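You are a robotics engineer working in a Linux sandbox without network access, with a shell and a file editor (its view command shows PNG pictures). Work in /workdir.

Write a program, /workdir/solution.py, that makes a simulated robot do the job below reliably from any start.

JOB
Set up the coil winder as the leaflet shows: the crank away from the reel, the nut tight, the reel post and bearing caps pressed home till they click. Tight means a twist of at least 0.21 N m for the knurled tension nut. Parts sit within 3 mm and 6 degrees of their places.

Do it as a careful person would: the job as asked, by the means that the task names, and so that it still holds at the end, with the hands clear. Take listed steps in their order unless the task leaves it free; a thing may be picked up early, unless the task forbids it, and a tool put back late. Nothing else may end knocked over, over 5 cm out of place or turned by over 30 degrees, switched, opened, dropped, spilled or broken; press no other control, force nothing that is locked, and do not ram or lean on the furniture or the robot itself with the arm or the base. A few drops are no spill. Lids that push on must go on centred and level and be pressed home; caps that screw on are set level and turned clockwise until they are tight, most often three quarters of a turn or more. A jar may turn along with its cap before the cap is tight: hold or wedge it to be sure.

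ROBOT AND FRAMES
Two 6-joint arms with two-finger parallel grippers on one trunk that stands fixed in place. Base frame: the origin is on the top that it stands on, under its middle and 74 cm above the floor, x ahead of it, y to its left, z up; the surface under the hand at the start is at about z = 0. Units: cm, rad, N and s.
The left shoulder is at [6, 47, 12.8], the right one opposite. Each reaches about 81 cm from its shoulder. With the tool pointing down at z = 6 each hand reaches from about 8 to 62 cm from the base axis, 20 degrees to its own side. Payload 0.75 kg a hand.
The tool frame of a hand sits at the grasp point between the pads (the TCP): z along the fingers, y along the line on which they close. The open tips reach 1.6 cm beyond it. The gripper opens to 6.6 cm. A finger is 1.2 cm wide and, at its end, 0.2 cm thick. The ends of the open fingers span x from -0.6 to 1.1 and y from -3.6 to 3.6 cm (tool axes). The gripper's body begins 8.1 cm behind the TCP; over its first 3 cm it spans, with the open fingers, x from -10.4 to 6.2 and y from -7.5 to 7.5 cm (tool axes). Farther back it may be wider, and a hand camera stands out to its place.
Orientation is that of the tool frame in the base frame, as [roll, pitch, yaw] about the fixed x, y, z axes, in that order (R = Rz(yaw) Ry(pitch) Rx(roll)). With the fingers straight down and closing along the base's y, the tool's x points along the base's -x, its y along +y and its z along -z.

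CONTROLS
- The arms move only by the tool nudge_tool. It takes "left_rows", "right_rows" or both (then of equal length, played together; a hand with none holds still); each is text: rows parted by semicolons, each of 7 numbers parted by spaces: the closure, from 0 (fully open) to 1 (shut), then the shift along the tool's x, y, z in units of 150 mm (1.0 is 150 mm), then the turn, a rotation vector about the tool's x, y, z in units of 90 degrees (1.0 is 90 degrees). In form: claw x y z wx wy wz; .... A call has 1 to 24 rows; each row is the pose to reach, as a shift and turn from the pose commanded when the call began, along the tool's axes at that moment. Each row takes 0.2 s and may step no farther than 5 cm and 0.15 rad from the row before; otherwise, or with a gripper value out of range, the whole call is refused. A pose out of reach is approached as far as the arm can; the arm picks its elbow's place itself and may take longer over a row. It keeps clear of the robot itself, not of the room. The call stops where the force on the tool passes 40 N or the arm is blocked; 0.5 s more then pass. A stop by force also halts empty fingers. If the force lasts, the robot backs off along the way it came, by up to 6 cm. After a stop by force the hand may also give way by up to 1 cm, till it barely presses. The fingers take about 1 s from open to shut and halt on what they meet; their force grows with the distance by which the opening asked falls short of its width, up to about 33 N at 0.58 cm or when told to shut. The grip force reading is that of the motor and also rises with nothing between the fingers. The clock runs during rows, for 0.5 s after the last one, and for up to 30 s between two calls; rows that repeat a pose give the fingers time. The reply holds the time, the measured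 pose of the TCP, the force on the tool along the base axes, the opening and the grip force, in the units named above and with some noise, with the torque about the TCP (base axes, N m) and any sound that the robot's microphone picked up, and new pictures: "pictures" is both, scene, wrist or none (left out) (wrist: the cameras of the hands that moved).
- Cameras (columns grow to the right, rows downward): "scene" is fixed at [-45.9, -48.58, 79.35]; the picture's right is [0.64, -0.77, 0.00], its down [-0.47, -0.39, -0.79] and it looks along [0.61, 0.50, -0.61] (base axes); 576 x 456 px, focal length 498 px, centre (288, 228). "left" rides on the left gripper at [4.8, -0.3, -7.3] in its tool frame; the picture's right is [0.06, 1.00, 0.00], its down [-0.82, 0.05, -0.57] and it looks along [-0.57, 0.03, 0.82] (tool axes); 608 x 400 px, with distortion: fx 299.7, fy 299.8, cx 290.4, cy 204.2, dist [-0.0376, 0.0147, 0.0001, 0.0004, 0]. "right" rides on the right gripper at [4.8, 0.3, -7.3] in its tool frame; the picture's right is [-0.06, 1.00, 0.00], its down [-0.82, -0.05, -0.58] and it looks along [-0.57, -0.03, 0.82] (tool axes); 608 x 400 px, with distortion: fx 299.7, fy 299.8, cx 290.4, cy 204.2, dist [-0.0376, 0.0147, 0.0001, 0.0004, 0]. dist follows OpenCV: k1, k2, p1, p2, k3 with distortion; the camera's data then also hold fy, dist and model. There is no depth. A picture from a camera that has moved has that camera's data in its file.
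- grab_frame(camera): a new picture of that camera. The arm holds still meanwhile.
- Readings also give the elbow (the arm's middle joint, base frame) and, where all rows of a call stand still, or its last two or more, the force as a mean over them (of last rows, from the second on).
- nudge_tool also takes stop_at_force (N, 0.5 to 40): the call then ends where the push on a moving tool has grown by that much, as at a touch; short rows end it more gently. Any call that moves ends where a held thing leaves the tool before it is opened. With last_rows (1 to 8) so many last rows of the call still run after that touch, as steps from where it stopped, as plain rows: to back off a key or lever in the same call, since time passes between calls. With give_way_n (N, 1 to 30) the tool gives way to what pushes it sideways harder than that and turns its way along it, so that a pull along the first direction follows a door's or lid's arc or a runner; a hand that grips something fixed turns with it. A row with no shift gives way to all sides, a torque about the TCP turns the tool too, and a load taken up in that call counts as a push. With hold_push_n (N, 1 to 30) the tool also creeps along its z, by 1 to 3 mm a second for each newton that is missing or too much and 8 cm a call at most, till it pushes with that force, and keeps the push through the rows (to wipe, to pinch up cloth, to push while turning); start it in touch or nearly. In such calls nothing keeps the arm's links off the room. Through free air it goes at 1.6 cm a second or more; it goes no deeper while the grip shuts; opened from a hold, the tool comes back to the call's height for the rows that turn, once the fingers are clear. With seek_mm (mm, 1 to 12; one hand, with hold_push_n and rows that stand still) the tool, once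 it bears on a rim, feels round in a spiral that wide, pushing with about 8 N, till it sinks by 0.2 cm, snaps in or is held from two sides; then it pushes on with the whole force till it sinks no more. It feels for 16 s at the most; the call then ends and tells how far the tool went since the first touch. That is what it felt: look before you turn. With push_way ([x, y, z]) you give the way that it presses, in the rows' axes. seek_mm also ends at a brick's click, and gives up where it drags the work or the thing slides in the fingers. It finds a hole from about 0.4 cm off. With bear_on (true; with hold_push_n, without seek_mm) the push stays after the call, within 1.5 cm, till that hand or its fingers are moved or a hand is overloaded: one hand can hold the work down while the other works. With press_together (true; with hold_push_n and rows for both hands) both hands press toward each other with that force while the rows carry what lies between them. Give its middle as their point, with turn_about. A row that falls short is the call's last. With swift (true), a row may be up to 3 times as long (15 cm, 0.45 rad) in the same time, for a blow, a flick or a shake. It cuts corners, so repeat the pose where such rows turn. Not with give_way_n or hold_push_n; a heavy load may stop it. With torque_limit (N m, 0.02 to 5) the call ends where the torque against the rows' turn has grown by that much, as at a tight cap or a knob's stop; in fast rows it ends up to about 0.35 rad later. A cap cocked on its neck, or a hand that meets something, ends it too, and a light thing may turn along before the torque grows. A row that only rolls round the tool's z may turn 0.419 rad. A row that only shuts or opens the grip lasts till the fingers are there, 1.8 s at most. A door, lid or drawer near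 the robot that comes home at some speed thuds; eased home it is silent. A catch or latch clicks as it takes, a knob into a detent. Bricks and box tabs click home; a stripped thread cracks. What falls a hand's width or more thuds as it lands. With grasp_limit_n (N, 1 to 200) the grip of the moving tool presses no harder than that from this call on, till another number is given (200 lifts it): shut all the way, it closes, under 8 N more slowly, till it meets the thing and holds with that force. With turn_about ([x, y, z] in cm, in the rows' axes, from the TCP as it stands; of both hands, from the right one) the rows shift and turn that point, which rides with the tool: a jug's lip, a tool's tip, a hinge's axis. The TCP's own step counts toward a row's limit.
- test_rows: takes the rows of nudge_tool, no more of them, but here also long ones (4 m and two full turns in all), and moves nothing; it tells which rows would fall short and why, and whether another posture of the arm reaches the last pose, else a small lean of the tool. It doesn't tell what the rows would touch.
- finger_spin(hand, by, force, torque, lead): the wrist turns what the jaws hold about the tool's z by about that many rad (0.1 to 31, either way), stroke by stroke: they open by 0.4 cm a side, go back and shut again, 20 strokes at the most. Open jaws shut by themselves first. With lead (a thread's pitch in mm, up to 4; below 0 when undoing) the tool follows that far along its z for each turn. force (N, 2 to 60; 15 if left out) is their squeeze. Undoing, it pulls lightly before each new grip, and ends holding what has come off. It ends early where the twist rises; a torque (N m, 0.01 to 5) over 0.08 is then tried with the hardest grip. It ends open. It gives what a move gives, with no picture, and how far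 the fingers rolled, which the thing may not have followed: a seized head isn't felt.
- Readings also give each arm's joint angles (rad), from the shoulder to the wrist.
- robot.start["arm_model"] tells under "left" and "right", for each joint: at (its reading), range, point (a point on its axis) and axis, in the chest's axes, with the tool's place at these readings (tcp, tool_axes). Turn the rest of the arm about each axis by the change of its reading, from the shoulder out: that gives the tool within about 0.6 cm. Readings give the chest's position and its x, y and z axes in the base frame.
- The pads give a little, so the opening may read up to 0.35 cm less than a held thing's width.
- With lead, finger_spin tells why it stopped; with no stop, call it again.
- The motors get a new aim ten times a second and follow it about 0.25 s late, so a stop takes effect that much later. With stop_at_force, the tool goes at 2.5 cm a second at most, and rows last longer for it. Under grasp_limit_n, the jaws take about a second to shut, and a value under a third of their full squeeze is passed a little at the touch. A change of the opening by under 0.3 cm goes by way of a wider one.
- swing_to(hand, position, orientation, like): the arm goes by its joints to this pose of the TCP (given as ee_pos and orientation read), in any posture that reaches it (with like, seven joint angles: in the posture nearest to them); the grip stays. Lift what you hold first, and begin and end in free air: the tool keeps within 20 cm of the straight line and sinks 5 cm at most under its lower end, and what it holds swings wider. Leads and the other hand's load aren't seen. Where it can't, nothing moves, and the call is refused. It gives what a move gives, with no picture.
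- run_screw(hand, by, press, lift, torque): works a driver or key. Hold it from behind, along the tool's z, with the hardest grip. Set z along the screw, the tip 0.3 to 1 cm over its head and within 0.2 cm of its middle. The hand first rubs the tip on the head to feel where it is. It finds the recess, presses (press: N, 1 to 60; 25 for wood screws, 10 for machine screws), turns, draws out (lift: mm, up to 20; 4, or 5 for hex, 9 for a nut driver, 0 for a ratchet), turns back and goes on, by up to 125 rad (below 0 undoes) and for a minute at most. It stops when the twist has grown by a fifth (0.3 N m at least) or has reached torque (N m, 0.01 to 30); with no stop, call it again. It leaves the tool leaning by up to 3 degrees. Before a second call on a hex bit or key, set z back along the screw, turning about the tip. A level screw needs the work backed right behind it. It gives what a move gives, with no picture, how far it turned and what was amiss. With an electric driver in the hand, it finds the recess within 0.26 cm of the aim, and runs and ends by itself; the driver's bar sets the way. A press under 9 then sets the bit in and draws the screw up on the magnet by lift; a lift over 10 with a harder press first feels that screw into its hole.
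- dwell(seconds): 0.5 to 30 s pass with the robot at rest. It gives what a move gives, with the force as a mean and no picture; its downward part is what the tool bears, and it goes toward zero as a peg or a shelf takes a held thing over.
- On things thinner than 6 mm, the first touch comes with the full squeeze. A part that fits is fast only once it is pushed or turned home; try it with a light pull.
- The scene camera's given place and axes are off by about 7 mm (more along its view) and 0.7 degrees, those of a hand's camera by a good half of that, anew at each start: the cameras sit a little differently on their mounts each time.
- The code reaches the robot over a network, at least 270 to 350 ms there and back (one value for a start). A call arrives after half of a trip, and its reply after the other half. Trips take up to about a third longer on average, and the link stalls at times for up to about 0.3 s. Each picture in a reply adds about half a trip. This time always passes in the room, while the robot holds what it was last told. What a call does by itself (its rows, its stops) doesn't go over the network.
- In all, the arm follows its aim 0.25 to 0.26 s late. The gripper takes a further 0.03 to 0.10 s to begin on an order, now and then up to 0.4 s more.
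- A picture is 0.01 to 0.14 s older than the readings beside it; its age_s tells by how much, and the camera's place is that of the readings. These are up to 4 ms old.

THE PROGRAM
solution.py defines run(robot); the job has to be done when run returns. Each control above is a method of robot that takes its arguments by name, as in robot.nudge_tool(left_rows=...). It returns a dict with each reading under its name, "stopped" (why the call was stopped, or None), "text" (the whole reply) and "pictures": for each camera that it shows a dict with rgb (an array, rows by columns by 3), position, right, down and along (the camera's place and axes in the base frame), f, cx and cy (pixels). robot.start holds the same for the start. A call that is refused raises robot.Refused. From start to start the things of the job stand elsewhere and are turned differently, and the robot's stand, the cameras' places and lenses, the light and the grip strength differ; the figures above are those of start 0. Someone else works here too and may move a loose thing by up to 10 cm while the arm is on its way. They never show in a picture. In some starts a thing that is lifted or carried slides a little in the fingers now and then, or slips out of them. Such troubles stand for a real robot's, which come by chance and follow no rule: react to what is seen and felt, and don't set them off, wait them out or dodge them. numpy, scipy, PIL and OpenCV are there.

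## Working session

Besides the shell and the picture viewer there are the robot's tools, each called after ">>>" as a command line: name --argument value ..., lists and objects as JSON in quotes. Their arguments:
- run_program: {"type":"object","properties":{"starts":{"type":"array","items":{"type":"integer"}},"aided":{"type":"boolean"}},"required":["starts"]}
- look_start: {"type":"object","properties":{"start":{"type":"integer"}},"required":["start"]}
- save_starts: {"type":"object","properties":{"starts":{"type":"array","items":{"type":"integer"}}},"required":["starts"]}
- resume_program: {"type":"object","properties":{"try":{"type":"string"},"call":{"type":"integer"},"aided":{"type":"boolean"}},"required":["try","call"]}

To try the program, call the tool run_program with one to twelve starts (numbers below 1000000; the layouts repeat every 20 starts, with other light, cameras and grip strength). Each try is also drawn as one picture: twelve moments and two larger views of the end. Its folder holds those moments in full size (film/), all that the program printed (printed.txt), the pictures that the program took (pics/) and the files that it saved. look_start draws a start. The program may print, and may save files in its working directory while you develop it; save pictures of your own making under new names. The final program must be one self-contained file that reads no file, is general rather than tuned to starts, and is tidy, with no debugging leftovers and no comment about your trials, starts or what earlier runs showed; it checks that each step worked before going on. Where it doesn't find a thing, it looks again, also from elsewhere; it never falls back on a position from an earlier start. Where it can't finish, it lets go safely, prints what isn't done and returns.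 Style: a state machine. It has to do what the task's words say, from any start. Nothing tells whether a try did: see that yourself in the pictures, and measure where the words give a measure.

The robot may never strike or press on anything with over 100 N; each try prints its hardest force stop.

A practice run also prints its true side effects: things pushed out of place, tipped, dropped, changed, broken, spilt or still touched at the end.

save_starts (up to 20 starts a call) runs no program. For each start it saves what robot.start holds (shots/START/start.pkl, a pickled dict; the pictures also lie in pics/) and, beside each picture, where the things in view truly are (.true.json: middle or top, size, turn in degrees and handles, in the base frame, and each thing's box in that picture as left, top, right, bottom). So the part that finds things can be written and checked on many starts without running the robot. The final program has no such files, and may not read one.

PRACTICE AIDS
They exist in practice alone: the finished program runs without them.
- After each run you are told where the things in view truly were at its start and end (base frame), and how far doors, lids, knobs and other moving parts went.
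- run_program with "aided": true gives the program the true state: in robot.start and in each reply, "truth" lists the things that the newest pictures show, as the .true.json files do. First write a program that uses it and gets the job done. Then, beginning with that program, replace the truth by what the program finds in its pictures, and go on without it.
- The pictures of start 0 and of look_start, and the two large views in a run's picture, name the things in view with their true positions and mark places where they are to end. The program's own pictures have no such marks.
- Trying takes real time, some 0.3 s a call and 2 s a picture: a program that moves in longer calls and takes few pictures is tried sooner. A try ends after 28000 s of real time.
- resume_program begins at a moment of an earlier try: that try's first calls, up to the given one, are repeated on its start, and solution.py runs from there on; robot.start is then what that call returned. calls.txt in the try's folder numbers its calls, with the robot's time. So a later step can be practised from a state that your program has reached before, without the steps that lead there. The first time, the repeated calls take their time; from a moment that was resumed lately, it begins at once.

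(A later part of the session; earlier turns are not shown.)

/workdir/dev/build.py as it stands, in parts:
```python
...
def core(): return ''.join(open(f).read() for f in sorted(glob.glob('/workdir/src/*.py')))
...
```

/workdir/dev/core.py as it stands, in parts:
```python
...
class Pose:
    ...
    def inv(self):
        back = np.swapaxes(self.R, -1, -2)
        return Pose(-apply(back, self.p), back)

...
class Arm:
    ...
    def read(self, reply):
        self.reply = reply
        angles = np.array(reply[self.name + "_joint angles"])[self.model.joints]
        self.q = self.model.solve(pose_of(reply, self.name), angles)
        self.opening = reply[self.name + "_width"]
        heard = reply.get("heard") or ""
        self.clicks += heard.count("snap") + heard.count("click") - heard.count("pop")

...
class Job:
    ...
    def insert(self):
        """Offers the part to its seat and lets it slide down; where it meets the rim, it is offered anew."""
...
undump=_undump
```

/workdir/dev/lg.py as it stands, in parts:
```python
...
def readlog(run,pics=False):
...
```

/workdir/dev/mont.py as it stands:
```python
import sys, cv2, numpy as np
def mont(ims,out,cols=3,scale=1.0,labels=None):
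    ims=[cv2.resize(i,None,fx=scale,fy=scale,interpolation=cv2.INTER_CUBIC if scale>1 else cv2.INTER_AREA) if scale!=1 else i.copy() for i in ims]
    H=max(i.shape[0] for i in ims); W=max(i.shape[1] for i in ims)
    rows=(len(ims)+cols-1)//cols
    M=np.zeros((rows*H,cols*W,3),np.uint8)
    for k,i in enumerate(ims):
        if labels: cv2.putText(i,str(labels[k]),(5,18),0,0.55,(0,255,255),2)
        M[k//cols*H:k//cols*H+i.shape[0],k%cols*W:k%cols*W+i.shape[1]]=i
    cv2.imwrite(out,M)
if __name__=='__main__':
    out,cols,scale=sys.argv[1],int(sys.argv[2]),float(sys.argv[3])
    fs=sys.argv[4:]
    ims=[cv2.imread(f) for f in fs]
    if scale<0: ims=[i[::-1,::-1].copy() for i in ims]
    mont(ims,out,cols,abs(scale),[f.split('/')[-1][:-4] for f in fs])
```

```bash
cd /workdir && cat src/j_crew.py src/d2_parts.py
```

```text
# ------------------------------------------------------------------- going about and looking around

# Places of the left hand for its survey, mirrored for the right: distance and azimuth from the
# shoulder, and the hand's turn from that azimuth (degrees).
SURVEY = [(28, -10, 60), (22, -30, 120), (34, -40, 90), (34, -50, 60), (40, -50, 35), (28, -30, 20),
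          (34, -60, 10), (28, -60, -30), (34, -60, -60), (34, -60, -90), (28, -40, -120), (24, -10, -120)]
# Attitudes in which it calibrates on the plate: turn, pitch and roll (degrees), and the camera's height.
CALIBRATION = [(-130, 0, 0, 19), (-80, -15, 12, 24), (-40, 0, -15, 19), (0, -20, 0, 25),
               (-15, 0, 0, 18), (30, 0, 15, 20), (80, -15, -12, 24), (130, 0, 0, 19)]
PLAIN, DOUBTFUL, ABSENT = 0.68, 0.45, 0.25


def around(point, reach):
    return point[:2] - reach, point[:2] + reach


class Crew:
    """Both arms, taking turns at the bench."""

    def __init__(self, robot):
        self.arms = [Arm(robot, "right"), Arm(robot, "left")]
        self.bench, self.overview = Bench(self.arms), []

    def travel(self, arm, q, **options):
        spheres, skip = hand_spheres(max(arm.opening, options.get("opening", 0))), []
        if arm.load:
            load, skip = part_spheres(arm.load.kind.solid), [arm.load]
            spheres = np.vstack([spheres, np.c_[arm.held(load[:, :3]), load[:, 3]]])
        for stops in ([arm.goal, q], [arm.goal, arm.joints_for(arm.parking), q]):
            legs = [route(self.bench, arm, *ends, spheres, skip) for ends in itertools.pairwise(stops)]
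            if all(legs):
                arm.bias = np.zeros(6)
                return arm.follow(np.vstack(legs), **options)
        raise Setback(f"the {arm.name} arm has no clear way")

    def park(self, but=None):
        for arm in self.arms:
            if arm is not but and norm(arm.tool.p - arm.parking.p) > 4:
                self.travel(arm, arm.joints_for(arm.parking))

    def attainable(self, arm, tool, opening=FULL_OPENING, drop=0.0):
        """Whether a hand can get over a pose and come down on it; near its shoulder the robot is asked, too."""
        parking, last = arm.joints_for(arm.parking), arm.joints_for(Pose.stack([tool + drop * Z, tool]))
        way = route(self.bench, arm, parking, last[0], hand_spheres(opening))
        allowed = bool(way)
        if way and norm((tool.p - arm.model.shoulder)[:2]) < 26:
            self.park()
            if arm.opening_asked != opening:
                arm.grip(opening)
            allowed = arm.allows(np.vstack([way, last]))
            note("asked", arm.name, allowed, tool.p, norm((tool.p - arm.model.shoulder)[:2]), tool.R[:, 2], tool.R[:, 1], opening, arm.opening)  #dev
        if not allowed:
            arm.shunned.append((tool, REFUSED))
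        return allowed

    def view_from(self, arm, pose, **options):
        self.park(but=arm)
        self.travel(arm, arm.joints_for(pose), rest=2, picture=True, **options)
        return arm.look()

    def survey(self, arm, turn=0.0):
        """Views of an arm's half of the bench."""
        views = []
        for distance, azimuth, yaw in np.array(SURVEY) * [1, arm.side * DEG, arm.side * DEG]:
            place = arm.model.shoulder * [1, 1, 0] + rot(azimuth * Z) @ [distance, 0, 24]
            views.append(self.view_from(arm, Pose(place, rot((azimuth + yaw + turn) * Z) @ TOOL_DOWN),
                                        opening=FULL_OPENING))
        return views

    def plate_views(self, arm, middle):
        """Views of the plate with every joint of the wrist in many positions."""
        views = []
        for yaw, pitch, roll, height in np.array(CALIBRATION) * [arm.side * DEG, DEG, arm.side * DEG, 1]:
            for aside in range(6, 20):
                point = middle + arm.side * aside * Y
                way = point - arm.model.shoulder
                axes = rot((math.atan2(way[1], way[0]) + yaw) * Z) @ rot(-pitch * Y) @ rot(roll * X) @ TOOL_DOWN
                sight = axes @ [-0.3, 0, 0.95]
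                pose = Pose(point + sight * height / sight[2] - axes @ arm.model.mount.p, axes)
                if not np.isnan(arm.model.joints_for(Pose.stack([pose, pose + 1.5 * unit(way * [1, 1, 0])]))).any():
                    views.append(self.view_from(arm, pose, opening=FULL_OPENING))
                    break
        return views

    def plate_sightings(self, views, near):
        guesses_by_view = [(view, search_plate([view], near)) for view in views]
        fits = [(view, fit_shape(PLATE, guess, [view], FREE, (20, 12, 6, 3, 2)))
                for view, guess in guesses_by_view if guess]
        return [sighting(view, self.bench, fit) for view, fit in fits if fit.support > 0.7]

    def learn_wood(self, views):
        """Takes each camera's colour of the bench top as its reference."""
        points = self.bench.floor(floor_grid(((5, -50), (42, 50)), 1))
        points = points[points[..., 2] == 0]
        for arm in self.arms:
            seen = [sample(view.image, view.project(points))[view.shows(points)] for view in views if view.arm is arm]
            arm.wood = np.median(tones(np.vstack(seen)), 0)

    def views_round(self, point, distance, slant, count):
        arm, tools = viewpoints(self.bench, self.arms, point, distance, slant, count, self.attainable)
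        return [self.view_from(arm, tool, opening=FULL_OPENING) for tool in tools]

    def view_before(self, arm, part, tool, opening):
        """A steep view of a part, with the hand turned much as in the pose `tool` and drawn back from it."""
        sight = tool.R @ SIGHT
        steeper = rot(max(math.acos(-sight[2]) - 33 * DEG, 0) * unit(np.cross(Z, sight))) @ tool.R
        tools = Pose.stack([Pose(part.middle - axes @ (arm.model.mount.p + distance * SIGHT), axes)
                            for axes in (steeper, tool.R) for distance in (12, 13.5, 15, 17, 19, 22)])
        q = arm.model.joints_for(tools) + 0 * arm.model.joints_for(tools + Z)
        clear = (self.bench.clearance(arm, q, hand_spheres(FULL_OPENING)) > 0.8) & (arm.dislike(tools) < REFUSED / 2)
        clear &= placed(tools, hand_spheres(FULL_OPENING)[:12])[..., 2].min(-1) > part.corners[:, 2].max() + 1
        for k in np.flatnonzero(clear):
            if self.attainable(arm, tools[k]):
                return self.view_from(arm, tools[k], opening=FULL_OPENING)
        return self.view_from(arm, tool + LIFT * Z, opening=opening)

    def forget_gone(self, views):
        """Takes the loose parts off the record that the views should show and do not."""
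        for part in self.bench.loose():
            near = [view for view in views_of(self.bench, part, views, share=0.8) if norm(view.pose.p - part.middle) < 30]
            if near and best_fit(self.bench, part, near, 0.4)[0] < ABSENT:
                note("gone", part.kind.name, part.middle)  #dev
                self.bench.parts.remove(part)

    def look_for_parts(self, views, area, likely=()):
        self.forget_gone(views)
        if views and self.bench.missing():
            find_parts(self.bench, views, area, [(MANDREL, self.bench.pose @ IN_CRADLE), *likely])
            if any(self.bench.clutter.distance(part.corners).min() < 1 for part in self.bench.loose()):
                self.bench.clutter.carve(self.bench, self.overview)

    def examine(self, part):
        """Finds a part afresh from nearby; what cannot be found again was no part."""
        views = self.views_round(part.middle, 13 + part.kind.solid.radius, 30 * DEG, 3)
        if len(views) > 1:
            self.bench.parts.remove(part)
            known = list(self.bench.parts)
            self.look_for_parts(views, around(part.middle, 5 + part.kind.solid.radius))
            for found in set(self.bench.parts) - set(known):
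                found.examined = True
                note("examined", part.kind.name, part.likeness, found.kind.name, found.likeness, found.middle)  #dev
            if not any(overlap(part, other) for other in self.bench.parts):
                self.bench.phantoms.append(part)
            for view in views: show("examine", view, (part.kind.solid, part.pose))  #dev
        part.examined = True

    def find_foot(self, post):
        """Finds how the square foot under the post's flange is turned; tells whether that worked."""
        views = self.views_round(post.pose(0.8 * Z), 14, (56 if post.pose.tilt < 0.5 else 30) * DEG, 3)
        if not views:
            return False
        post.pose = best_fit(self.bench, post, views, 0.5)[1].pose
        hidden, inward = self.bench.hider(post), post.pose.inv()

        def not_foot(points, view):
            return hidden(points, view) | (inward(points)[:, 2] > 1.4)

        fits = [fit_shape(POST.solid, post.pose @ level_pose(0, 0, 0, yaw * DEG), views,
                          [0.03, 0.03, 0.03, 0.001, 0.001, 0.2], (4, 2, 2), not_foot, post.pose.R)
                for yaw in range(0, 90, 10)]
        best = max(fits, key=lambda fit: fit.support)
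        note("foot", [round(f.support, 2) for f in fits], [round(wrap(f.pose.yaw / DEG, 90), 1) for f in fits], best.count)  #dev
        for view in views: show("foot", view, (POST.solid, best.pose))  #dev
        post.pose = best.pose
        return best.support > DOUBTFUL


# ------------------------------------------------------------------------------------ the parts

@dataclass(eq=False)
class Kind:
    """A sort of part. Its frame has z along its axis and, but for the mandrel, starts at its foot.

    pinches: where it may be gripped, as (height, direction of the squeeze, width).
    ups:     the directions that point up when it rests on a level floor, as it is fitted first.
    turns:   in how many ways round its axis it fits.
    """
    name: str
    count: int
    colour: str
    solid: Solid
    pinches: list
    ups: tuple = (Z, X)
    turns: int = 36

    @property
    def reversible(self):
        return self.solid.bore > 0 or len(self.solid.pieces) == 1

    @cached_property
    def turnings(self):
        """The turns about its axis that leave it as it was."""
        return even_turns(self.turns)

    def resting(self, up, place, yaw=0.0):
        """Its pose on the floor point `place`."""
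        turn = rot(yaw * Z) @ (rot(math.pi * X) if up[2] == -1 else turn_onto(up, Z))
        middle = turn @ self.solid.middle
        return Pose(np.subtract(place, [middle[0], middle[1], (self.solid.corners @ up).min()]), turn)


PIN = Kind("guide pin", 2, "brass",
           Solid(turned((0.43, 0), (0.6, 0.17), (0.6, 4.43), (0.43, 4.6))), [(3.5, 0, 1.2)])
ROLLER = Kind("guide roller", 2, "white",
              Solid(turned((1.6, 0), (1.6, 0.6), (1.2, 1)), turned((1.2, 1), (1.6, 1.4), (1.6, 2)), bore=0.64),
              [(0.85, 0, 3.2)])
POST = Kind("reel post", 1, "metal",
            Solid(block((0.9, 0.9), 0, 1.5), turned((1.6, 1.5), (1.6, 1.9)),
                  turned((0.6, 1.9), (0.6, 7.55), (0.48, 7.67)), turned((0.39, 7.67), (0.39, 9.3), (0.3, 9.4))),
            [(height, angle * DEG, 1.2) for height in (6.3, 3.8) for angle in range(0, 90, 10)],
            (Z, unit(X - 0.161 * Z)), 4)
DISC = Kind("cork brake disc", 1, "cork", Solid(turned((2.2, 0), (2.2, 0.8)), bore=0.65), [(0.75, 0, 4.4)])
REEL = Kind("copper wire reel", 1, "orange",
            Solid(turned((2.8, 0), (2.8, 0.3)), turned((2.5, 0.3), (2.5, 3.7)), turned((2.8, 3.7), (2.8, 4)), bore=0.7),
            [(3.3, 0, 5.6)])
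COLLAR = Kind("blue collar", 1, "blue", Solid(turned((1.6, 0), (1.6, 1.2)), bore=0.65), [(0.8, 0, 3.2)])
NUT = Kind("knurled tension nut", 1, "brass",
           Solid(turned((1.44, 0), (1.48, 0.04), (1.48, 1.36), (1.44, 1.4)), bore=0.475), [(0.9, 0, 3.0)])
UPRIGHT = Kind("winder upright", 2, "metal",
               Solid(block((1.5, 0.8), 0, 1.6), block((2, 0.8), 1.6, 6.4),
                     *mirrored(0.8, (0.54, 6.4), (2, 6.4), (2, 7.7), (1.9, 7.8), (0.73, 7.8), (0.54, 7.61))),
               [(5.2, 90 * DEG, 1.6), (6.0, 0, 4.0)], (Z, Y, X, -Z), 2)
MANDREL = Kind("crank mandrel", 1, "metal",
               Solid(turned((0.5, -7.15), (0.5, -4.75)), turned((1, -4.75), (1, 4.75)),
                     turned((0.5, 4.75), (0.5, 7.45)), turned((2.3, 7.45), (2.3, 8.45)), spacing=0.35),
               [(1.0, 0, 2.0)], (unit(X + 0.107 * Z),))
CAP = Kind("bearing cap", 2, "black",
           Solid(Piece([*block((2.4, 0.9), 0.8, 1.7).corners, *rectangle((0, 0), (2.3, 0.8), 1.8)]),
                 *mirrored(0.9, (2.06, 0.8), (2.4, 0.8), (2.4, 0), (2.18, 0), (2.06, 0.12))),
           [(1.35, 90 * DEG, 1.8), (1.0, 0, 4.8)], (Z, Y, -Z, X), 2)
KINDS = (PIN, ROLLER, POST, DISC, REEL, COLLAR, NUT, UPRIGHT, MANDREL, CAP)


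@dataclass(eq=False)
class Part:
    kind: Kind
    pose: Pose
    likeness: float = 0.0
    examined: bool = False
    fitted: bool = False

    @property
    def middle(self):
        return self.pose(self.kind.solid.middle)

    @property
    def corners(self):
        return self.pose(self.kind.solid.corners)

    def hides(self, points, eye):
        inward = self.pose.inv()
        return self.kind.solid.hides(inward(points), inward(eye))


@dataclass(eq=False)
class Step:
    """A part's seat in the plate's frame, how far it slides to get there, and whether it clicks home."""
    kind: Kind
    seat: Pose
    depth: float
    clicks: bool = False


NUT_TRAVEL, NUT_PITCH = 0.75, 0.125
LEAFLET = [*(Step(PIN, Pose([*hole, -1.6]), 1.6) for hole in PIN_HOLES),
           *(Step(ROLLER, Pose([*hole, 0]), 3.0) for hole in PIN_HOLES),
           Step(POST, Pose([*POST_SOCKET, -1.5]), 1.5, True),
           Step(DISC, Pose([*POST_SOCKET, 0.4]), 7.5),
           Step(REEL, Pose([*POST_SOCKET, 1.2]), 6.7),
           Step(COLLAR, Pose([*POST_SOCKET, 5.2]), 2.7),
           Step(NUT, Pose([*POST_SOCKET, 6.4 + NUT_TRAVEL]), 0.8),
           *(Step(UPRIGHT, Pose([*socket, -1.6]), 1.6) for socket in UPRIGHT_SOCKETS),
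           Step(MANDREL, Pose([*np.mean(UPRIGHT_SOCKETS, 0), 5.3], rot(90 * DEG * X)), 1.4),
           *(Step(CAP, Pose([*socket, 5.4]), 0.8, True) for socket in UPRIGHT_SOCKETS)]
```

```bash
cd /workdir && cat src/a_geometry.py && cat dev/build.py dev/sub.py && ls dev && cat nut && ./n runs/024_start3 0 100000 2>/dev/null | grep -n "stroke\|twist\|SETBACK" | head -70
```

```text
"""Sets up the coil winder in the order of its leaflet.

Each hand first calibrates itself on the winder's base plate and surveys the bench with its
camera. Parts are found by colour and located by fitting the edges of solid models to the
pictures. A state machine then takes every part through look, pick, fit and check; a part that
lies on its side, or that only the other hand can fit, is first stood on a free spot.

Lengths are in cm, angles in rad, forces in N.
"""
import copy
import itertools
import math
from dataclasses import dataclass, replace
from functools import cached_property

import cv2
import numpy as np
from scipy import ndimage
from scipy.spatial import ConvexHull
from scipy.spatial.transform import Rotation

DEG = math.pi / 180
X, Y, Z = np.eye(3)
TOOL_DOWN = np.diag([-1.0, 1.0, -1.0])


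# ------------------------------------------------------------------------------------ geometry

def norm(v):
    return np.linalg.norm(v, axis=-1)


def unit(v):
    return v / (norm(v)[..., None] + 1e-12)


def wrap(angle, period=2 * math.pi):
    return (angle + period / 2) % period - period / 2


def rot(vector):
    """Rotation matrices of rotation vectors (any leading dimensions)."""
    vector = np.asarray(vector, float)
    return Rotation.from_rotvec(vector.reshape(-1, 3)).as_matrix().reshape(vector.shape + (3,))


def rotvec(matrix):
    return Rotation.from_matrix(matrix.reshape(-1, 3, 3)).as_rotvec().reshape(matrix.shape[:-1])


def turn_onto(a, b):
    """The smallest rotation that takes direction a to direction b."""
    axis = np.cross(a, b)
    return rot(unit(axis) * math.atan2(norm(axis), a @ b))


def apply(matrix, vector):
    return (matrix @ vector[..., None])[..., 0]


class Pose:
    """A rigid transform; p and R may have leading batch dimensions."""

    def __init__(self, p=(0, 0, 0), R=np.eye(3)):
        self.p, self.R = np.array(p, float), np.array(R, float)

    def __matmul__(self, other):
        return Pose(self.p + apply(self.R, other.p), self.R @ other.R)

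    def __call__(self, points):
        return np.asarray(points, float) @ self.R.T + self.p

    def __add__(self, shift):
        return Pose(self.p + shift, self.R)

    def __getitem__(self, index):
        return Pose(self.p[index], self.R[index])

    @staticmethod
    def stack(poses):
        return Pose([a.p for a in poses], [a.R for a in poses])

    def inv(self):
        back = np.swapaxes(self.R, -1, -2)
        return Pose(-apply(back, self.p), back)

    def moved(self, step):
        """Shifted and turned about its own origin by a 6-vector in the outer axes."""
        return Pose(self.p + step[..., :3], rot(step[..., 3:]) @ self.R)

    def minus(self, other):
        """The 6-vector by which `other` has to be moved to become this pose."""
        return np.concatenate([self.p - other.p, rotvec(self.R @ np.swapaxes(other.R, -1, -2))], -1)

    @property
    def yaw(self):
        return math.atan2(self.R[1, 0], self.R[0, 0])

    @property
    def tilt(self):
        return math.acos(np.clip(self.R[2, 2], -1, 1))


def level_pose(x, y, z, yaw=0.0):
    return Pose([x, y, z], rot(yaw * Z))


def even_turns(count):
    return Pose(np.zeros((count, 3)), rot(np.arange(count)[:, None] * 2 * math.pi / count * Z))
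import glob,sys,re
def core(): return ''.join(open(f).read() for f in sorted(glob.glob('/workdir/src/*.py')))
def dev(): return core()+''.join('\n\n'+open(f'/workdir/dev/{f}.py').read() for f in('logger','harness'))
if __name__=='__main__':
    s=core(); open('/workdir/dev/core.py','w').write(dev()+'\ndef note(*a,**k): pass\ndef show(*a,**k): pass\ndef truth(*a): return ""\nundump=_undump\n')
    if sys.argv[1:]==['final']:
        open('/workdir/solution.py','w').write(''.join(l for l in s.splitlines(True) if not l.rstrip().endswith('#dev')))
    elif sys.argv[1:2]==['dev']:
        open('/workdir/solution.py','w').write(dev()+'\n'+'\n'.join(sys.argv[2:])+'\n')
def sub(p,*pairs):
    s=open(p).read()
    for a,b in pairs:
        assert a in s,(p,a); s=s.replace(a,b)
    open(p,'w').write(s)
def cut(p,a,b,new):
    s=open(p).read(); i=s.index(a); j=s.index(b,i+1) if b else len(s); open(p,'w').write(s[:i]+new+s[j:])
def S(f,a,b): sub(f'/workdir/src/{f}.py',(a,b))
def C(f,a,b,new): cut(f'/workdir/src/{f}.py',a,b,new)
build.py
calls.py
colstat.py
core.py
d20.pkl
d22.pkl
d25.pkl
d30.pkl
d33.pkl
d37.pkl
d39.pkl
d8.pkl
dims.py
errfit.py
exp1.py
exp2.py
exp3.py
exp4.py
exp5.py
exp6.py
fingerfit.py
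fingerfit2.py
harness.py
ins.py
lg.py
lib0.py
load.py
logger.py
mk.py
mont.py
off.py
pl.py
platefit.py
replay.py
selffit.py
selffit2.py
simctl.py
sinkstat.py
stiff.py
sub.py
sweep.npy
sweep2.npy
sweep3.npy
sweep4.npy
t.py
tfind.py
timing.py
tland.py
tplan.py
up.py
vfind.py
#!/bin/sh
for d in /workdir/runs/$1*; do printf "%s " ${d##*start}; grep -h " stroke \| twist \|twisted" $d/notes.txt | tr -d '[],' | awk '{ if ($3=="stroke") {t=$4; z=$10; if(z>zm)zm=z; if(!om||$5<om)om=$5; n=0} else if ($3=="twist") {n++; a=b; b=$6; f=$4; o=$7; tot+=$4} else {printf "t%s z%.0f op%s n%d turn%.0f last%.0f %s/%s %s; ", t,z,o,n,tot,f,a,b,$4; tot=0} } END {printf "zmax %.0f opmin %s", zm, om}'; echo; done
```

```bash
cd /workdir && cat n; grep -h " stroke \| twist \|twisted\|SETBACK" runs/024_start3/notes.txt | cut -c1-150 | head -70; grep -n "check \|pressed\|sunk" runs/024_start3/notes.txt | sed -n 1,60p | cut -c1-200 | tail -32
```

```text
#!/bin/sh
# n RUN FROM TO [grep -v pattern]
awk -v a=$2 -v b=$3 '$1>=a && $1<=b' /workdir/runs/$1/notes.txt | grep -v " > ${4:+\|$4}" | sed 's/  */ /g; s/\[ /[/g; s/ \]/]/g' | cut -c1-${W:-170}
385 665s stroke 0.13 2.93 8.11 0.05 [-0.13  0.3   8.78] [-5.7, 9.5, -3.3]
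386 667s stroke 0.26 2.93 8.77 0.00 [0.06 0.2  8.86] [-4.4, 6.3, -1.7]
387 669s stroke 0.39 2.93 2.67 0.03 [0.09 0.24 9.12] [-1.3, 1.3, -2.5]
388 671s stroke 0.52 2.93 5.61 0.01 [0.39 0.04 9.09] [-0.8, 0.1, -1.3]
389 673s stroke 0.65 2.93 3.51 -0.05 [0.22 0.04 8.82] [1.8, -2.1, -0.9]
390 675s stroke 0.78 2.93 1.24 0.01 [0.24 0.16 8.85] [5.8, -10.9, 4.0]
397 689s stroke 0.91 2.95 10.69 0.04 [0.68 1.38 8.66] [-6.2, 10.1, -2.7]
398 691s stroke 1.04 2.95 12.06 0.03 [1.38 0.32 8.84] [-7.0, 11.5, -2.0]
399 693s stroke 1.17 2.96 12.81 0.06 [ 0.7  -0.13  9.81] [-4.1, 7.9, -0.5]
400 695s stroke 1.30 2.96 10.97 0.09 [ 0.16 -0.82  9.93] [7.6, -11.6, 3.1]
401 697s stroke 1.43 2.95 11.43 0.05 [-0.47 -0.66  9.9 ] [6.4, -11.1, 2.5]
402 699s stroke 1.56 2.93 6.55 0.02 [-1.03 -0.06  9.74] [1.9, -3.3, 0.5]
409 713s stroke 1.69 2.85 15.49 0.07 [-0.    0.31  9.14] [-5.0, 8.4, -0.9]
410 715s stroke 1.82 2.85 10.98 0.03 [-0.09  0.48  9.11] [-3.6, 4.9, 0.1]
411 717s stroke 1.95 2.85 7.86 0.05 [0.2  0.25 8.96] [-1.8, 3.3, 0.0]
412 719s stroke 2.08 2.85 7.04 0.06 [0.02 0.27 9.05] [3.3, -5.0, 0.0]
413 721s stroke 2.21 2.85 12.38 0.04 [0.14 0.11 9.21] [8.6, -12.5, 3.2]
414 724s stroke 2.34 2.85 9.06 0.02 [0.16 0.12 8.94] [7.0, -11.1, 2.4]
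421 737s stroke 2.47 2.89 8.78 0.03 [-0.43 -0.04  9.61] [-5.8, 8.5, -7.6]
422 739s stroke 2.60 2.89 10.33 0.03 [-0.61  0.54  9.89] [-6.5, 8.8, -7.2]
423 741s stroke 2.73 2.89 15.34 0.11 [-0.31  0.67  9.86] [-4.3, 6.5, -6.5]
424 743s stroke 2.86 2.89 10.95 0.05 [0.19 0.6  9.92] [7.3, -10.5, 1.8]
425 746s stroke 2.99 2.89 7.94 0.02 [0.52 0.64 9.67] [8.9, -12.6, 3.1]
426 748s stroke 3.12 2.89 4.07 0.04 [ 0.75 -0.07  9.81] [7.1, -12.1, 3.7]
433 761s stroke 3.25 2.93 8.26 0.05 [0.47 0.45 8.7 ] [-6.2, 7.8, -7.0]
434 763s stroke 3.38 2.93 7.29 0.06 [0.26 0.52 9.25] [-6.1, 9.6, -9.7]
435 765s stroke 3.51 2.93 7.83 0.10 [0.04 0.3  9.4 ] [0.9, -1.8, -2.8]
436 767s stroke 3.64 2.93 12.20 0.04 [ 0.14 -0.08  9.38] [6.7, -8.3, 1.1]
437 770s stroke 3.77 2.93 8.46 0.04 [-0.    0.14  9.52] [3.6, -6.3, -1.9]
438 772s stroke 3.90 2.93 8.92 -0.02 [-0.06 -0.16  9.47] [4.9, -8.3, 2.0]
445 785s stroke 4.03 2.93 1.96 0.03 [ 0.06  0.17 11.27] [-5.6, 8.5, -3.5]
446 787s stroke 4.16 2.93 12.11 0.08 [ 0.19  0.29 11.34] [-3.8, 4.0, -1.9]
447 789s stroke 4.29 2.93 4.95 0.01 [ 0.18  0.27 11.48] [-4.3, 7.0, -4.5]
448 791s stroke 4.42 2.89 6.95 0.03 [ 0.07 -1.06 11.02] [3.7, -6.6, 0.6]
449 793s stroke 4.55 2.82 10.12 0.04 [-0.5  -0.55 11.09] [6.1, -10.8, 4.3]
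450 796s stroke 4.68 2.82 8.19 0.01 [-0.74  0.1  11.06] [5.2, -8.8, 3.7]
457 809s stroke 4.81 2.88 10.89 0.03 [-0.65 -0.52 10.63] [-4.2, 4.7, -0.1]
458 811s stroke 4.94 2.86 9.21 0.06 [-1.12  0.04 10.91] [-5.4, 6.5, -1.2]
459 813s stroke 5.07 2.86 9.77 0.09 [-0.84  1.1  10.77] [-7.0, 11.8, -0.6]
460 816s stroke 5.20 2.86 10.95 0.09 [ 0.25  1.31 10.94] [6.6, -7.8, 5.8]
461 818s stroke 5.33 2.86 12.96 0.03 [ 0.79  0.94 10.7 ] [7.5, -10.1, 1.2]
462 820s stroke 5.46 2.86 7.69 -0.01 [ 1.16  0.08 10.57] [8.4, -12.7, 3.5]
469 833s stroke 5.59 2.95 9.22 0.01 [-0.24  0.14 10.32] [-5.9, 9.2, -6.5]
470 836s stroke 5.72 2.95 10.63 0.11 [-0.05  0.41 10.18] [-6.7, 10.8, 0.9]
471 838s stroke 5.85 2.95 13.68 0.12 [-0.24  0.45 10.54] [-5.2, 7.8, -3.4]
472 840s stroke 5.98 2.95 4.43 0.06 [ 0.05  0.38 10.48] [4.9, -7.5, 4.8]
473 842s stroke 6.11 2.81 9.94 0.05 [-2.24 -2.01  9.65] [6.2, -11.6, 2.6]
474 844s stroke 6.24 2.69 31.73 0.28 [-9.9   0.47  8.87] [-4.1, 0.3, 3.2]
476 847s  twist 3.95 28.33 0.25 2.67
477 849s  twist 1.98 42.12 0.41 2.67
478 850s  twist 4.38 39.74 0.40 2.67
479 851s twisted True T[-1.72 -2.28  0.  ] y169.0 t0
481 854s SETBACK run_nut the left arm stopped: stopped in row 1 (left hand): the held thing left the tool; the commanded pose is now the measured one
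491 876s stroke 6.37 2.96 6.14 0.04 [0.01 0.37 9.62] [-7.3, 11.1, 0.5]
492 879s stroke 6.50 2.96 11.19 0.09 [0.43 0.18 9.02] [-5.8, 9.5, -2.5]
493 881s stroke 6.63 2.90 0.81 -0.03 [-0.76  1.11  8.62] [-4.7, 7.9, -1.4]
494 883s stroke 6.76 2.90 20.72 0.18 [ 0.1  -0.4   8.54] [4.3, -7.6, 4.3]
496 886s  twist 5.63 27.87 0.28 2.82
497 887s  twist 12.84 28.59 0.26 2.82
498 889s  twist 22.83 26.73 0.31 2.82
499 890s  twist 18.78 31.54 0.32 2.82
500 892s  twist 16.84 33.74 0.35 2.85
501 893s  twist 18.01 31.34 0.34 2.85
502 894s  twist 8.83 39.33 0.42 2.85
503 896s  twist 9.01 33.37 0.33 2.85
504 897s  twist 7.52 37.85 0.33 2.85
505 899s  twist 6.89 41.33 0.40 2.85
506 900s twisted True T[-1.72 -2.28  0.  ] y161.0 t0
157:310 547s check 0.83 196 [-0.07  0.83  0.07  0.58  0.25  0.17] T[-1.72 -2.28  0.  ] y-142.0 t0
174:346 598s sunk -0.10 [ 0.31  0.15 -1.04 -0.13  0.03 -0.06] [-2.2, 1.9, 8.6] 0
176:347 600s pressed [ 0.3   0.21 -1.05 -0.13  0.03 -0.06] [2.3, -3.0, 9.3] 0
177:350 605s > check cpu 41
178:351 606s check 0.85 63 [ 0.29  0.29 -0.81 -1.1   0.02 -0.04] T[-1.72 -2.28  0.  ] y177.0 t0
193:375 646s sunk 0.03 [ 0.36  0.1   0.29 -0.15  0.07  0.15] [2.2, -4.4, 13.8] 0
195:376 647s pressed [ 0.32  0.04  0.28 -0.16  0.07  0.26] [0.6, 0.4, 8.2] 0
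196:379 652s > check cpu 43
197:380 653s check 0.53 104 [ 0.12  0.04  1.35 -2.43 -2.2   0.18] T[-1.72 -2.28  0.5 ] y178.0 t0
293:530 942s sunk 1.81 [-0.28 -0.13 18.08  0.2  -0.03  0.07] [-1.2, -3.3, 0.5] 0
300:545 960s sunk 0.00 [ 0.36 -0.31  0.    0.14  0.01 -0.14] [-1.1, -3.8, 8.3] 0
302:546 961s pressed [ 0.35 -0.15  0.    0.14  0.    1.44] [1.4, 3.2, 6.4] 0
303:549 966s > check cpu 45
304:550 967s check 0.98 172 [-0.01 -0.18  0.23 -0.01 -0.68  0.91] T[-2.23 -2.01  0.  ] y91.0 t0
319:576 1009s sunk -0.01 [-0.38 -0.98 -0.05 -0.04 -0.01 -0.07] [-3.0, 9.4, 6.5] 0
321:577 1010s pressed [-0.3  -0.8  -0.04  0.14 -0.11 -0.3 ] [-2.8, 8.8, 3.1] 0
322:580 1015s > check cpu 46
323:581 1017s check 0.84 192 [ 0.09 -0.14 -0.91  0.45 -0.3   0.36] T[-2.82 -2.01  0.  ] y90.0 t0
338:606 1057s sunk 0.02 [-0.05 -0.5   0.2   0.04  0.03  0.07] [-1.4, -1.2, 5.7] 0
340:607 1058s pressed [-0.06 -0.5   0.2   0.04  0.03  0.07] [0.0, 0.5, 4.8] 0
341:610 1063s > check cpu 47
342:611 1064s check 0.71 122 [ 0.33 -0.15 -0.55 -0.35 -0.15 -0.04] T[ -2.56 -11.51   0.  ] y-90.0 t11
360:638 1106s sunk -0.01 [ 0.2   0.56 -0.05 -0.03 -0.06  0.12] [-3.4, -8.2, 5.9] 1
362:639 1107s pressed [ 0.23  0.55 -0.05 -0.03 -0.06  0.12] [-0.8, -3.3, 6.5] 1
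363:639 1107s pressed [ 0.23  0.55 -0.05 -0.03 -0.06  0.12] [-0.8, -3.3, 6.5] 1
364:642 1112s > check cpu 49
365:643 1113s check 0.80 156 [-0.01  0.11 -0.07 -0.12 -0.04  0.08] T[-2.23 -2.01  0.  ] y90.0 t0
393:686 1188s sunk 0.04 [ 0.09  0.34  0.38  0.23 -0.16 -0.01] [0.2, -1.2, 9.4] 1
395:687 1189s pressed [ 0.14  0.41  0.37  0.23 -0.16 -0.01] [1.9, 2.7, 10.5] 1
396:687 1189s pressed [ 0.14  0.41  0.37  0.23 -0.16 -0.01] [1.9, 2.7, 10.5] 1
397:690 1194s > check cpu 52
398:691 1195s check 0.77 156 [ 0.03  0.13  0.26 -0.   -0.31  0.06] T[-2.82 -2.01  0.  ] y-90.0 t0
```

```bash
cd /workdir && cat dev/harness.py dev/logger.py; ./nut 024
```

```text
MM=np.array([10,10,10,57.3,57.3,57.3])
_T={}
def truth(part):
    r=_R[0]; c=[t for t in r.truth if t['name']==part.kind.name] or [t for t in r.alltruth if t['name']==part.kind.name]
    if not c: return ''
    t=min(c,key=lambda t:norm(part.middle-t['centre'])); return f"T{(np.array(t['centre'])-part.middle)*10} y{t['yaw']} t{t.get('tilt')}"
def _dump(obj,name,skip=None):
    class P(pickle.Pickler):
        def persistent_id(s,o):
            if isinstance(o,Logged): return 'robot'
            if skip is not None and o is skip: return 'clutter'
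            if isinstance(o,np.ndarray) and o.ndim==3 and o.dtype==np.uint8 and skip is not None: return 'pic'
            if isinstance(o,View): return 'pic'
            if isinstance(o,Kind): return 'kind '+o.name
            if isinstance(o,Step): return f'step {LEAFLET.index(o)}'
            if isinstance(o,type) and globals().get(o.__name__) is o and o.__module__==Pose.__module__: return 'class '+o.__name__
    with open(name,'wb') as f: P(f).dump(obj)
def _undump(path,robot):
    o=_undump0(path,robot)
    for a in getattr(o,"arms",[]):
        a.model.__dict__.setdefault("signs",np.array([a.side,1,1,a.side,1,a.side])); a.__dict__.setdefault("shunned",[]); o.bench.__dict__.setdefault("phantoms",[])
    return o
def _undump0(path,robot):
    class U(pickle.Unpickler):
        def persistent_load(s,p):
            if p=='robot': return robot
            if p=='pic': return None
            if p=='clutter': return _undump(os.path.dirname(path)+'/clutter.pkl',robot)
            if p.startswith('kind '): return [k for k in KINDS if k.name==p[5:]][0]
            if p.startswith('step '): return LEAFLET[int(p[5:])]
            return globals()[p[6:]]
    return U(open(path,'rb')).load()
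def checkpoint(job,state):
    os.makedirs('ck',exist_ok=True)
    if job.bench.clutter.field is not None:
        if _T.get('field') is not job.bench.clutter.field: _dump(job.bench.clutter,'ck/clutter.pkl'); _T['field']=job.bench.clutter.field
        _dump(job,f'ck/{_R[0].n:04d}_{state.__name__}.pkl',job.bench.clutter)
    note('>',state.__name__,f'cpu {time.process_time():.0f}')
    if STOP and STOP(job,state): raise SystemExit
def resume(robot,job,state):
    if not RESUME: return job,state
    old=_undump(RESUME,robot); name=os.path.basename(RESUME)[:-4]; robot.n=int(name[:4])
    for k,v in job.__dict__.items(): old.__dict__.setdefault(k,v)
    for a in old.arms:
        for k,v in [b for b in job.arms if b.name==a.name][0].__dict__.items(): a.__dict__.setdefault(k,v)
    return old,getattr(old,name[5:])
RESUME=STOP=None
_run=run
def run(robot):
    r=Logged(robot)
    if RESUME:
        first=pickle.load(open(os.path.dirname(RESUME)+'/../start.pkl','rb')); r.start=first
    pickle.dump(dict(r.start),open('start.pkl','wb'))
    try: _run(r)
    except SystemExit: pass
import pickle, time, traceback, os, sys
class Logged:
    def __init__(s,robot):
        _R[0]=s; s._r=robot; s.start=robot.start; s.Refused=robot.Refused; s._f=open('log2.pkl','wb'); s.n=0; s.last=robot.start; s.truth=list(robot.start.get('truth',[])); s.alltruth=list(s.truth); s._put('start',{},robot.start)
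    def _put(s,name,k,r):
        r=dict(r); r['pictures']={h:{a:b for a,b in p.items() if a!='rgb'} for h,p in (r.get('pictures') or {}).items()}
        pickle.dump((name,k,r),s._f); s._f.flush()
    def __getattr__(s,name):
        if name.startswith('_'): raise AttributeError(name)
        f=getattr(s._r,name)
        def call(**k):
            r=f(**k); s.n+=1; s.last=r if 't' in r else s.last; s._put(name,k,r)
            if r.get('pictures'): s.truth=r.get('truth',[]); s.alltruth+=s.truth
            if r.get('heard'): note('HEARD',r['heard'])
            return r
        return call
_R=[None]
np.set_printoptions(precision=2,suppress=True,linewidth=250)
def note(*a):
    r=_R[0]
    with open('notes.txt','a') as f: print(r.n,f"{r.last['t']:.0f}s",*[f'{x:.2f}' if isinstance(x,float) else x for x in a],file=f)
def show(tag,view,*items):
    with open('shown.pkl','ab') as f: pickle.dump(dict(n=_R[0].n,tag=tag,arm=view.arm.name,q=view.q,opening=view.opening,png=cv2.imencode('.png',view.image)[1],poses=[(p.p,p.R) for _,p in items],truth=_R[0].truth),f)
    os.makedirs('dbg',exist_ok=True); im=cv2.resize(np.ascontiguousarray(view.image[...,::-1]),None,fx=2,fy=2,interpolation=cv2.INTER_CUBIC)
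    for (shape,pose),col in zip(items,itertools.cycle([(0,255,0),(255,0,255),(0,255,255),(255,255,0)])):
        pts=pose(shape.edges(pose.inv()(view.pose.p))[0]); pts=pts[view.shows(pts)]
        for p in view.project(pts)*2+0.5: cv2.circle(im,(int(p[0]*8),int(p[1]*8)),6,col,-1,cv2.LINE_AA,3)
    cv2.imwrite(f"dbg/{_R[0].n:04d}_{len(os.listdir('dbg')):02d}_{tag.replace(' ','_')}.jpg",im[::-1,::-1],[cv2.IMWRITE_JPEG_QUALITY,90])
0 t6.24 z9 op2.81 n10 turn368 last20 0.37/0.38 True; zmax 11 opmin 2.82
10 t6.24 z10 op2.90 n3 turn131 last46 0.08/0.10 False; t6.63 z10 op2.80 n7 turn126 last12 0.40/0.40 True; zmax 11 opmin 2.82
13 t2.86 z11 op2.80 n3 turn133 last48 0.05/0.07 False; t6.11 z10 op2.80 n9 turn397 last50 0.06/0.01 False; t6.24 z11 op2.84 n6 turn91 last13 0.37/0.39 True; zmax 11 opmin 2.82
14 t6.24 z9 op2.80 n3 turn127 last36 -0.06/0.09 False; t6.37 z11 op2.83 n5 turn73 last11 0.37/0.38 True; zmax 12 opmin 2.83
15 t6.11 z10 op2.83 n8 turn142 last12 0.33/0.37 True; zmax 12 opmin 2.81
17 t6.24 z9 op2.79 n9 turn216 last15 0.37/0.37 True; zmax 11 opmin 2.78
19 t6.24 z9 op2.77 n3 turn11 last5 0.35/0.36 True; zmax 12 opmin 2.81
2 zmax 0 opmin 
3 t6.24 z9 op2.67 n3 turn10 last4 0.41/0.40 True; t6.76 z9 op2.85 n10 turn127 last7 0.33/0.40 True; zmax 11 opmin 2.69
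4 t6.11 z10 op2.75 n9 turn254 last16 0.45/0.40 True; zmax 11 opmin 2.81
6 t6.24 z9 op2.77 n6 turn150 last17 0.37/0.37 True; zmax 11 opmin 2.82
9 zmax 0 opmin 
```

```bash
cd /workdir && cat dev/sinkstat.py && ./py dev/sinkstat.py 2>&1 | tail -40
```

```text
from lg import *
R=[]
for d in sorted(glob.glob('/workdir/runs/'+sys.argv[1]+'*')):
    run=os.path.basename(d); L=readlog(run)
    for f in sorted(glob.glob(d+'/ck/*insert.pkl')):
        n=int(os.path.basename(f)[:4]); j=core.undump(f,None); arm=j.move.arm
        if j.taps or n+6>=len(L): continue
        tool=j.seat@arm.held.inv(); w=unit((tool.p-arm.model.shoulder)*[1,1,0]); B=np.array([w,np.cross(Z,w),Z]); E=[]
        for i in range(n,n+7):
            arm.read(L[i][2]); E.append(B@((arm.tool@arm.held).p-j.seat.p)*10-[0,0,10*j.step.depth])
        if abs(E[4][2]-2.5)<5: R.append(E)
R=np.array(R); np.save('/tmp/sink.npy',R); print(len(R)); print(np.c_[R.mean(0),R.std(0)]); print(np.percentile(norm(R[:,:,:2]),[50,80,95],axis=0))
Traceback (most recent call last):
  File "/workdir/dev/sinkstat.py", line 3, in <module>
    for d in sorted(glob.glob('/workdir/runs/'+sys.argv[1]+'*')):
                                               ~~~~~~~~^^^
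IndexError: list index out of range
```

```bash
cd /workdir && cat > dev/sinkstat2.py <<'E'
from lg import *
R=[]
for d in sorted(glob.glob('/workdir/runs/'+sys.argv[1]+'*')):
    run=os.path.basename(d); L=readlog(run)
    for f in sorted(glob.glob(d+'/ck/*insert.pkl')):
        n=int(os.path.basename(f)[:4]); j=core.undump(f,None); arm=j.move.arm
        tool=j.seat@arm.held.inv(); H=[];F=[]
        for i in range(n+4,min(n+30,len(L))):
            if 't' not in L[i][2] or arm.name+'_force' not in L[i][2]: break
            arm.read(L[i][2]); H.append(arm.tool.p[2]-tool.p[2]); F.append(L[i][2][arm.name+'_force'][2])
            if len(H)>1 and H[-2]-H[-1]<0.08: break
        for k in range(1,len(H)):
            step=0.85 if 1<H[k-1]<j.step.depth-2.2 else 0.3
            R.append((step,(H[k-1]-H[k])/step,F[k]-F[k-1],H[k]-H[-1],k,H[k],j.step.depth))
R=np.array(R); free=R[:,3]>0.15; last=(R[:,3]<0.08)&(R[:,1]*R[:,0]>=0.08)
print(free.sum(),last.sum())
for name,m in(('free',free),('last',last)):
    print(name,np.percentile(R[m,1],[1,5,20,50,80]),np.percentile(R[m,2],[20,50,80,95,99]),(R[m,1]<0.7).mean(),(R[m,2]>3.5).mean(),((R[m,1]<0.7)|(R[m,2]>3.5)).mean())
print(R[free&((R[:,1]<0.7)|(R[:,2]>3.5))&(R[:,4]<3)])
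E
./py dev/sinkstat2.py 024
```

```text
734 151
free [0.332 0.428 0.632 0.919 1.149] [-1.     0.1    1.2    3.235  5.568] 0.2724795640326976 0.04223433242506812 0.3024523160762943
last [0.267 0.299 0.405 0.633 0.923] [-0.5  1.3  4.5  7.3  9.4] 0.5894039735099338 0.2980132450331126 0.6556291390728477
[[ 0.3    0.525  4.4    1.31   2.     1.336  1.6  ]
 [ 0.3    0.502  3.     0.369  1.     1.733  1.6  ]
 [ 0.3    0.535  0.     7.818  1.     7.754  7.5  ]
 [ 0.3    1.001  4.5    0.45   1.     6.686  6.7  ]
 [ 0.3    0.634  0.9    0.26   2.     6.495  6.7  ]
 [ 0.3    0.69   0.     0.925  1.     0.951  0.8  ]
 [ 0.3    0.568  0.8    1.822  1.     1.803  1.6  ]
 [ 0.3    0.631  0.2    1.633  2.     1.614  1.6  ]
 [ 0.3    0.367  1.3    0.261  2.     2.417  2.7  ]
 [ 0.3    0.457 -0.5    0.971  1.     0.948  0.8  ]
 [ 0.3    0.573  0.8    1.717  1.     1.726  1.6  ]
 [ 0.3    0.586  3.8    1.799  1.     3.192  3.   ]
 [ 0.3    0.369 -0.9    1.689  2.     3.081  3.   ]
 [ 0.3    0.575 -0.4    1.606  1.     1.639  1.6  ]
 [ 0.3    0.666  0.5    1.288  2.     1.26   1.4  ]
 [ 0.3    0.79   3.9    0.51   1.     0.621  0.8  ]
 [ 0.3    0.698 -0.5    0.777  1.     0.787  0.8  ]
 [ 0.3    0.432 -0.5    0.648  2.     0.658  0.8  ]
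 [ 0.3    0.667 -1.3    1.425  2.     1.405  1.6  ]
 [ 0.3    0.53   5.9    0.298  1.     1.853  1.6  ]
 [ 0.3    0.424 -0.4    0.171  2.     1.726  1.6  ]
 [ 0.3    0.368  2.6    0.2    1.     3.125  3.   ]
 [ 0.3    0.657  4.9    0.4    2.     1.056  1.6  ]
 [ 0.3    1.326  8.     0.481  1.     1.373  1.6  ]
 [ 0.3    0.5   -1.6    0.331  2.     1.223  1.6  ]
 [ 0.3    0.267  1.7    0.502  2.     0.541  0.8  ]
 [ 0.3    0.363  2.9    0.62   2.     0.664  0.8  ]
 [ 0.3    0.608 -0.9    1.709  1.     1.747  1.6  ]
 [ 0.3    0.7   -0.9    0.39   1.     2.715  3.   ]
 [ 0.3    0.367  1.3    0.28   2.     2.605  3.   ]
 [ 0.3    0.572  0.     3.272  1.     3.22   3.   ]
 [ 0.3    0.395  1.3    0.718  2.     7.092  7.5  ]
 [ 0.3    1.389  5.     1.728  2.     2.02   2.7  ]
 [ 0.3    0.359 -1.3    1.651  1.     1.654  1.6  ]
 [ 0.3    0.668 -2.2    1.83   1.     1.781  1.6  ]
 [ 0.3    0.591  1.6    1.082  2.     2.243  3.   ]
 [ 0.3    0.367  0.7    0.359  1.     1.946  1.5  ]
 [ 0.3    0.591  0.9    0.181  2.     1.768  1.5  ]
 [ 0.3    0.525  4.3    0.502  2.     1.373  1.6  ]
 [ 0.3    1.067  4.8    0.332  1.     1.26   1.6  ]
 [ 0.3    1.17   5.8    1.168  2.     1.131  1.6  ]
 [ 0.3    0.487 -0.1    7.552  1.     7.527  7.5  ]
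 [ 0.3    0.633  0.6    7.362  2.     7.337  7.5  ]
 [ 0.3    0.677  2.6    0.661  1.     0.629  0.8  ]
 [ 0.3    0.657  1.1    0.464  2.     0.432  0.8  ]
 [ 0.3    0.434 -0.8    0.182  1.     2.002  1.6  ]
 [ 0.3    0.533  1.2    1.13   2.     1.136  1.4  ]
 [ 0.3    0.693  0.     1.433  2.     1.437  1.6  ]
 [ 0.3    0.501 -1.7    2.588  2.     2.447  2.7  ]
 [ 0.3    0.274  1.1    0.868  1.     0.897  0.8  ]
 [ 0.3    0.697  0.5    3.236  1.     3.188  3.   ]
 [ 0.3    0.534  5.     0.461  1.     2.972  3.   ]
 [ 0.3    0.401  0.6    0.34   2.     2.851  3.   ]
 [ 0.3    0.853  5.3    0.19   1.     1.483  1.5  ]
 [ 0.3    0.672  2.8    7.244  2.     7.174  7.5  ]
 [ 0.3    0.679 -0.6    1.241  1.     2.71   2.7  ]
 [ 0.3    0.872  6.9    1.521  1.     1.521  1.6  ]
 [ 0.3    0.611  8.7    0.559  1.     1.765  1.6  ]
 [ 0.3    1.201  3.7    0.882  2.     0.894  1.4  ]
 [ 0.3    0.269  1.6    0.48   1.     0.989  0.8  ]
 [ 0.3    0.668  0.6    0.792  1.     0.893  0.8  ]
 [ 0.3    0.601 -0.3    0.611  2.     0.713  0.8  ]
 [ 0.3    0.697  1.3    1.64   1.     1.622  1.6  ]
 [ 0.3    0.928  3.6    0.594  2.     2.798  3.   ]
 [ 0.3    1.258  3.7    7.24   1.     7.185  7.5  ]
 [ 0.3    0.564  1.1    7.071  2.     7.015  7.5  ]
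 [ 0.3    0.698  0.2    0.501  2.     0.537  0.8  ]
 [ 0.3    0.394  0.6    1.399  2.     1.402  1.6  ]
 [ 0.3    0.699  8.3    1.551  1.     1.512  1.6  ]
 [ 0.3    0.403  1.1    1.257  2.     1.262  1.4  ]
 [ 0.3    0.664  3.4    1.566  1.     1.639  1.6  ]
 [ 0.3    0.664 -2.2    1.366  2.     1.44   1.6  ]]
```

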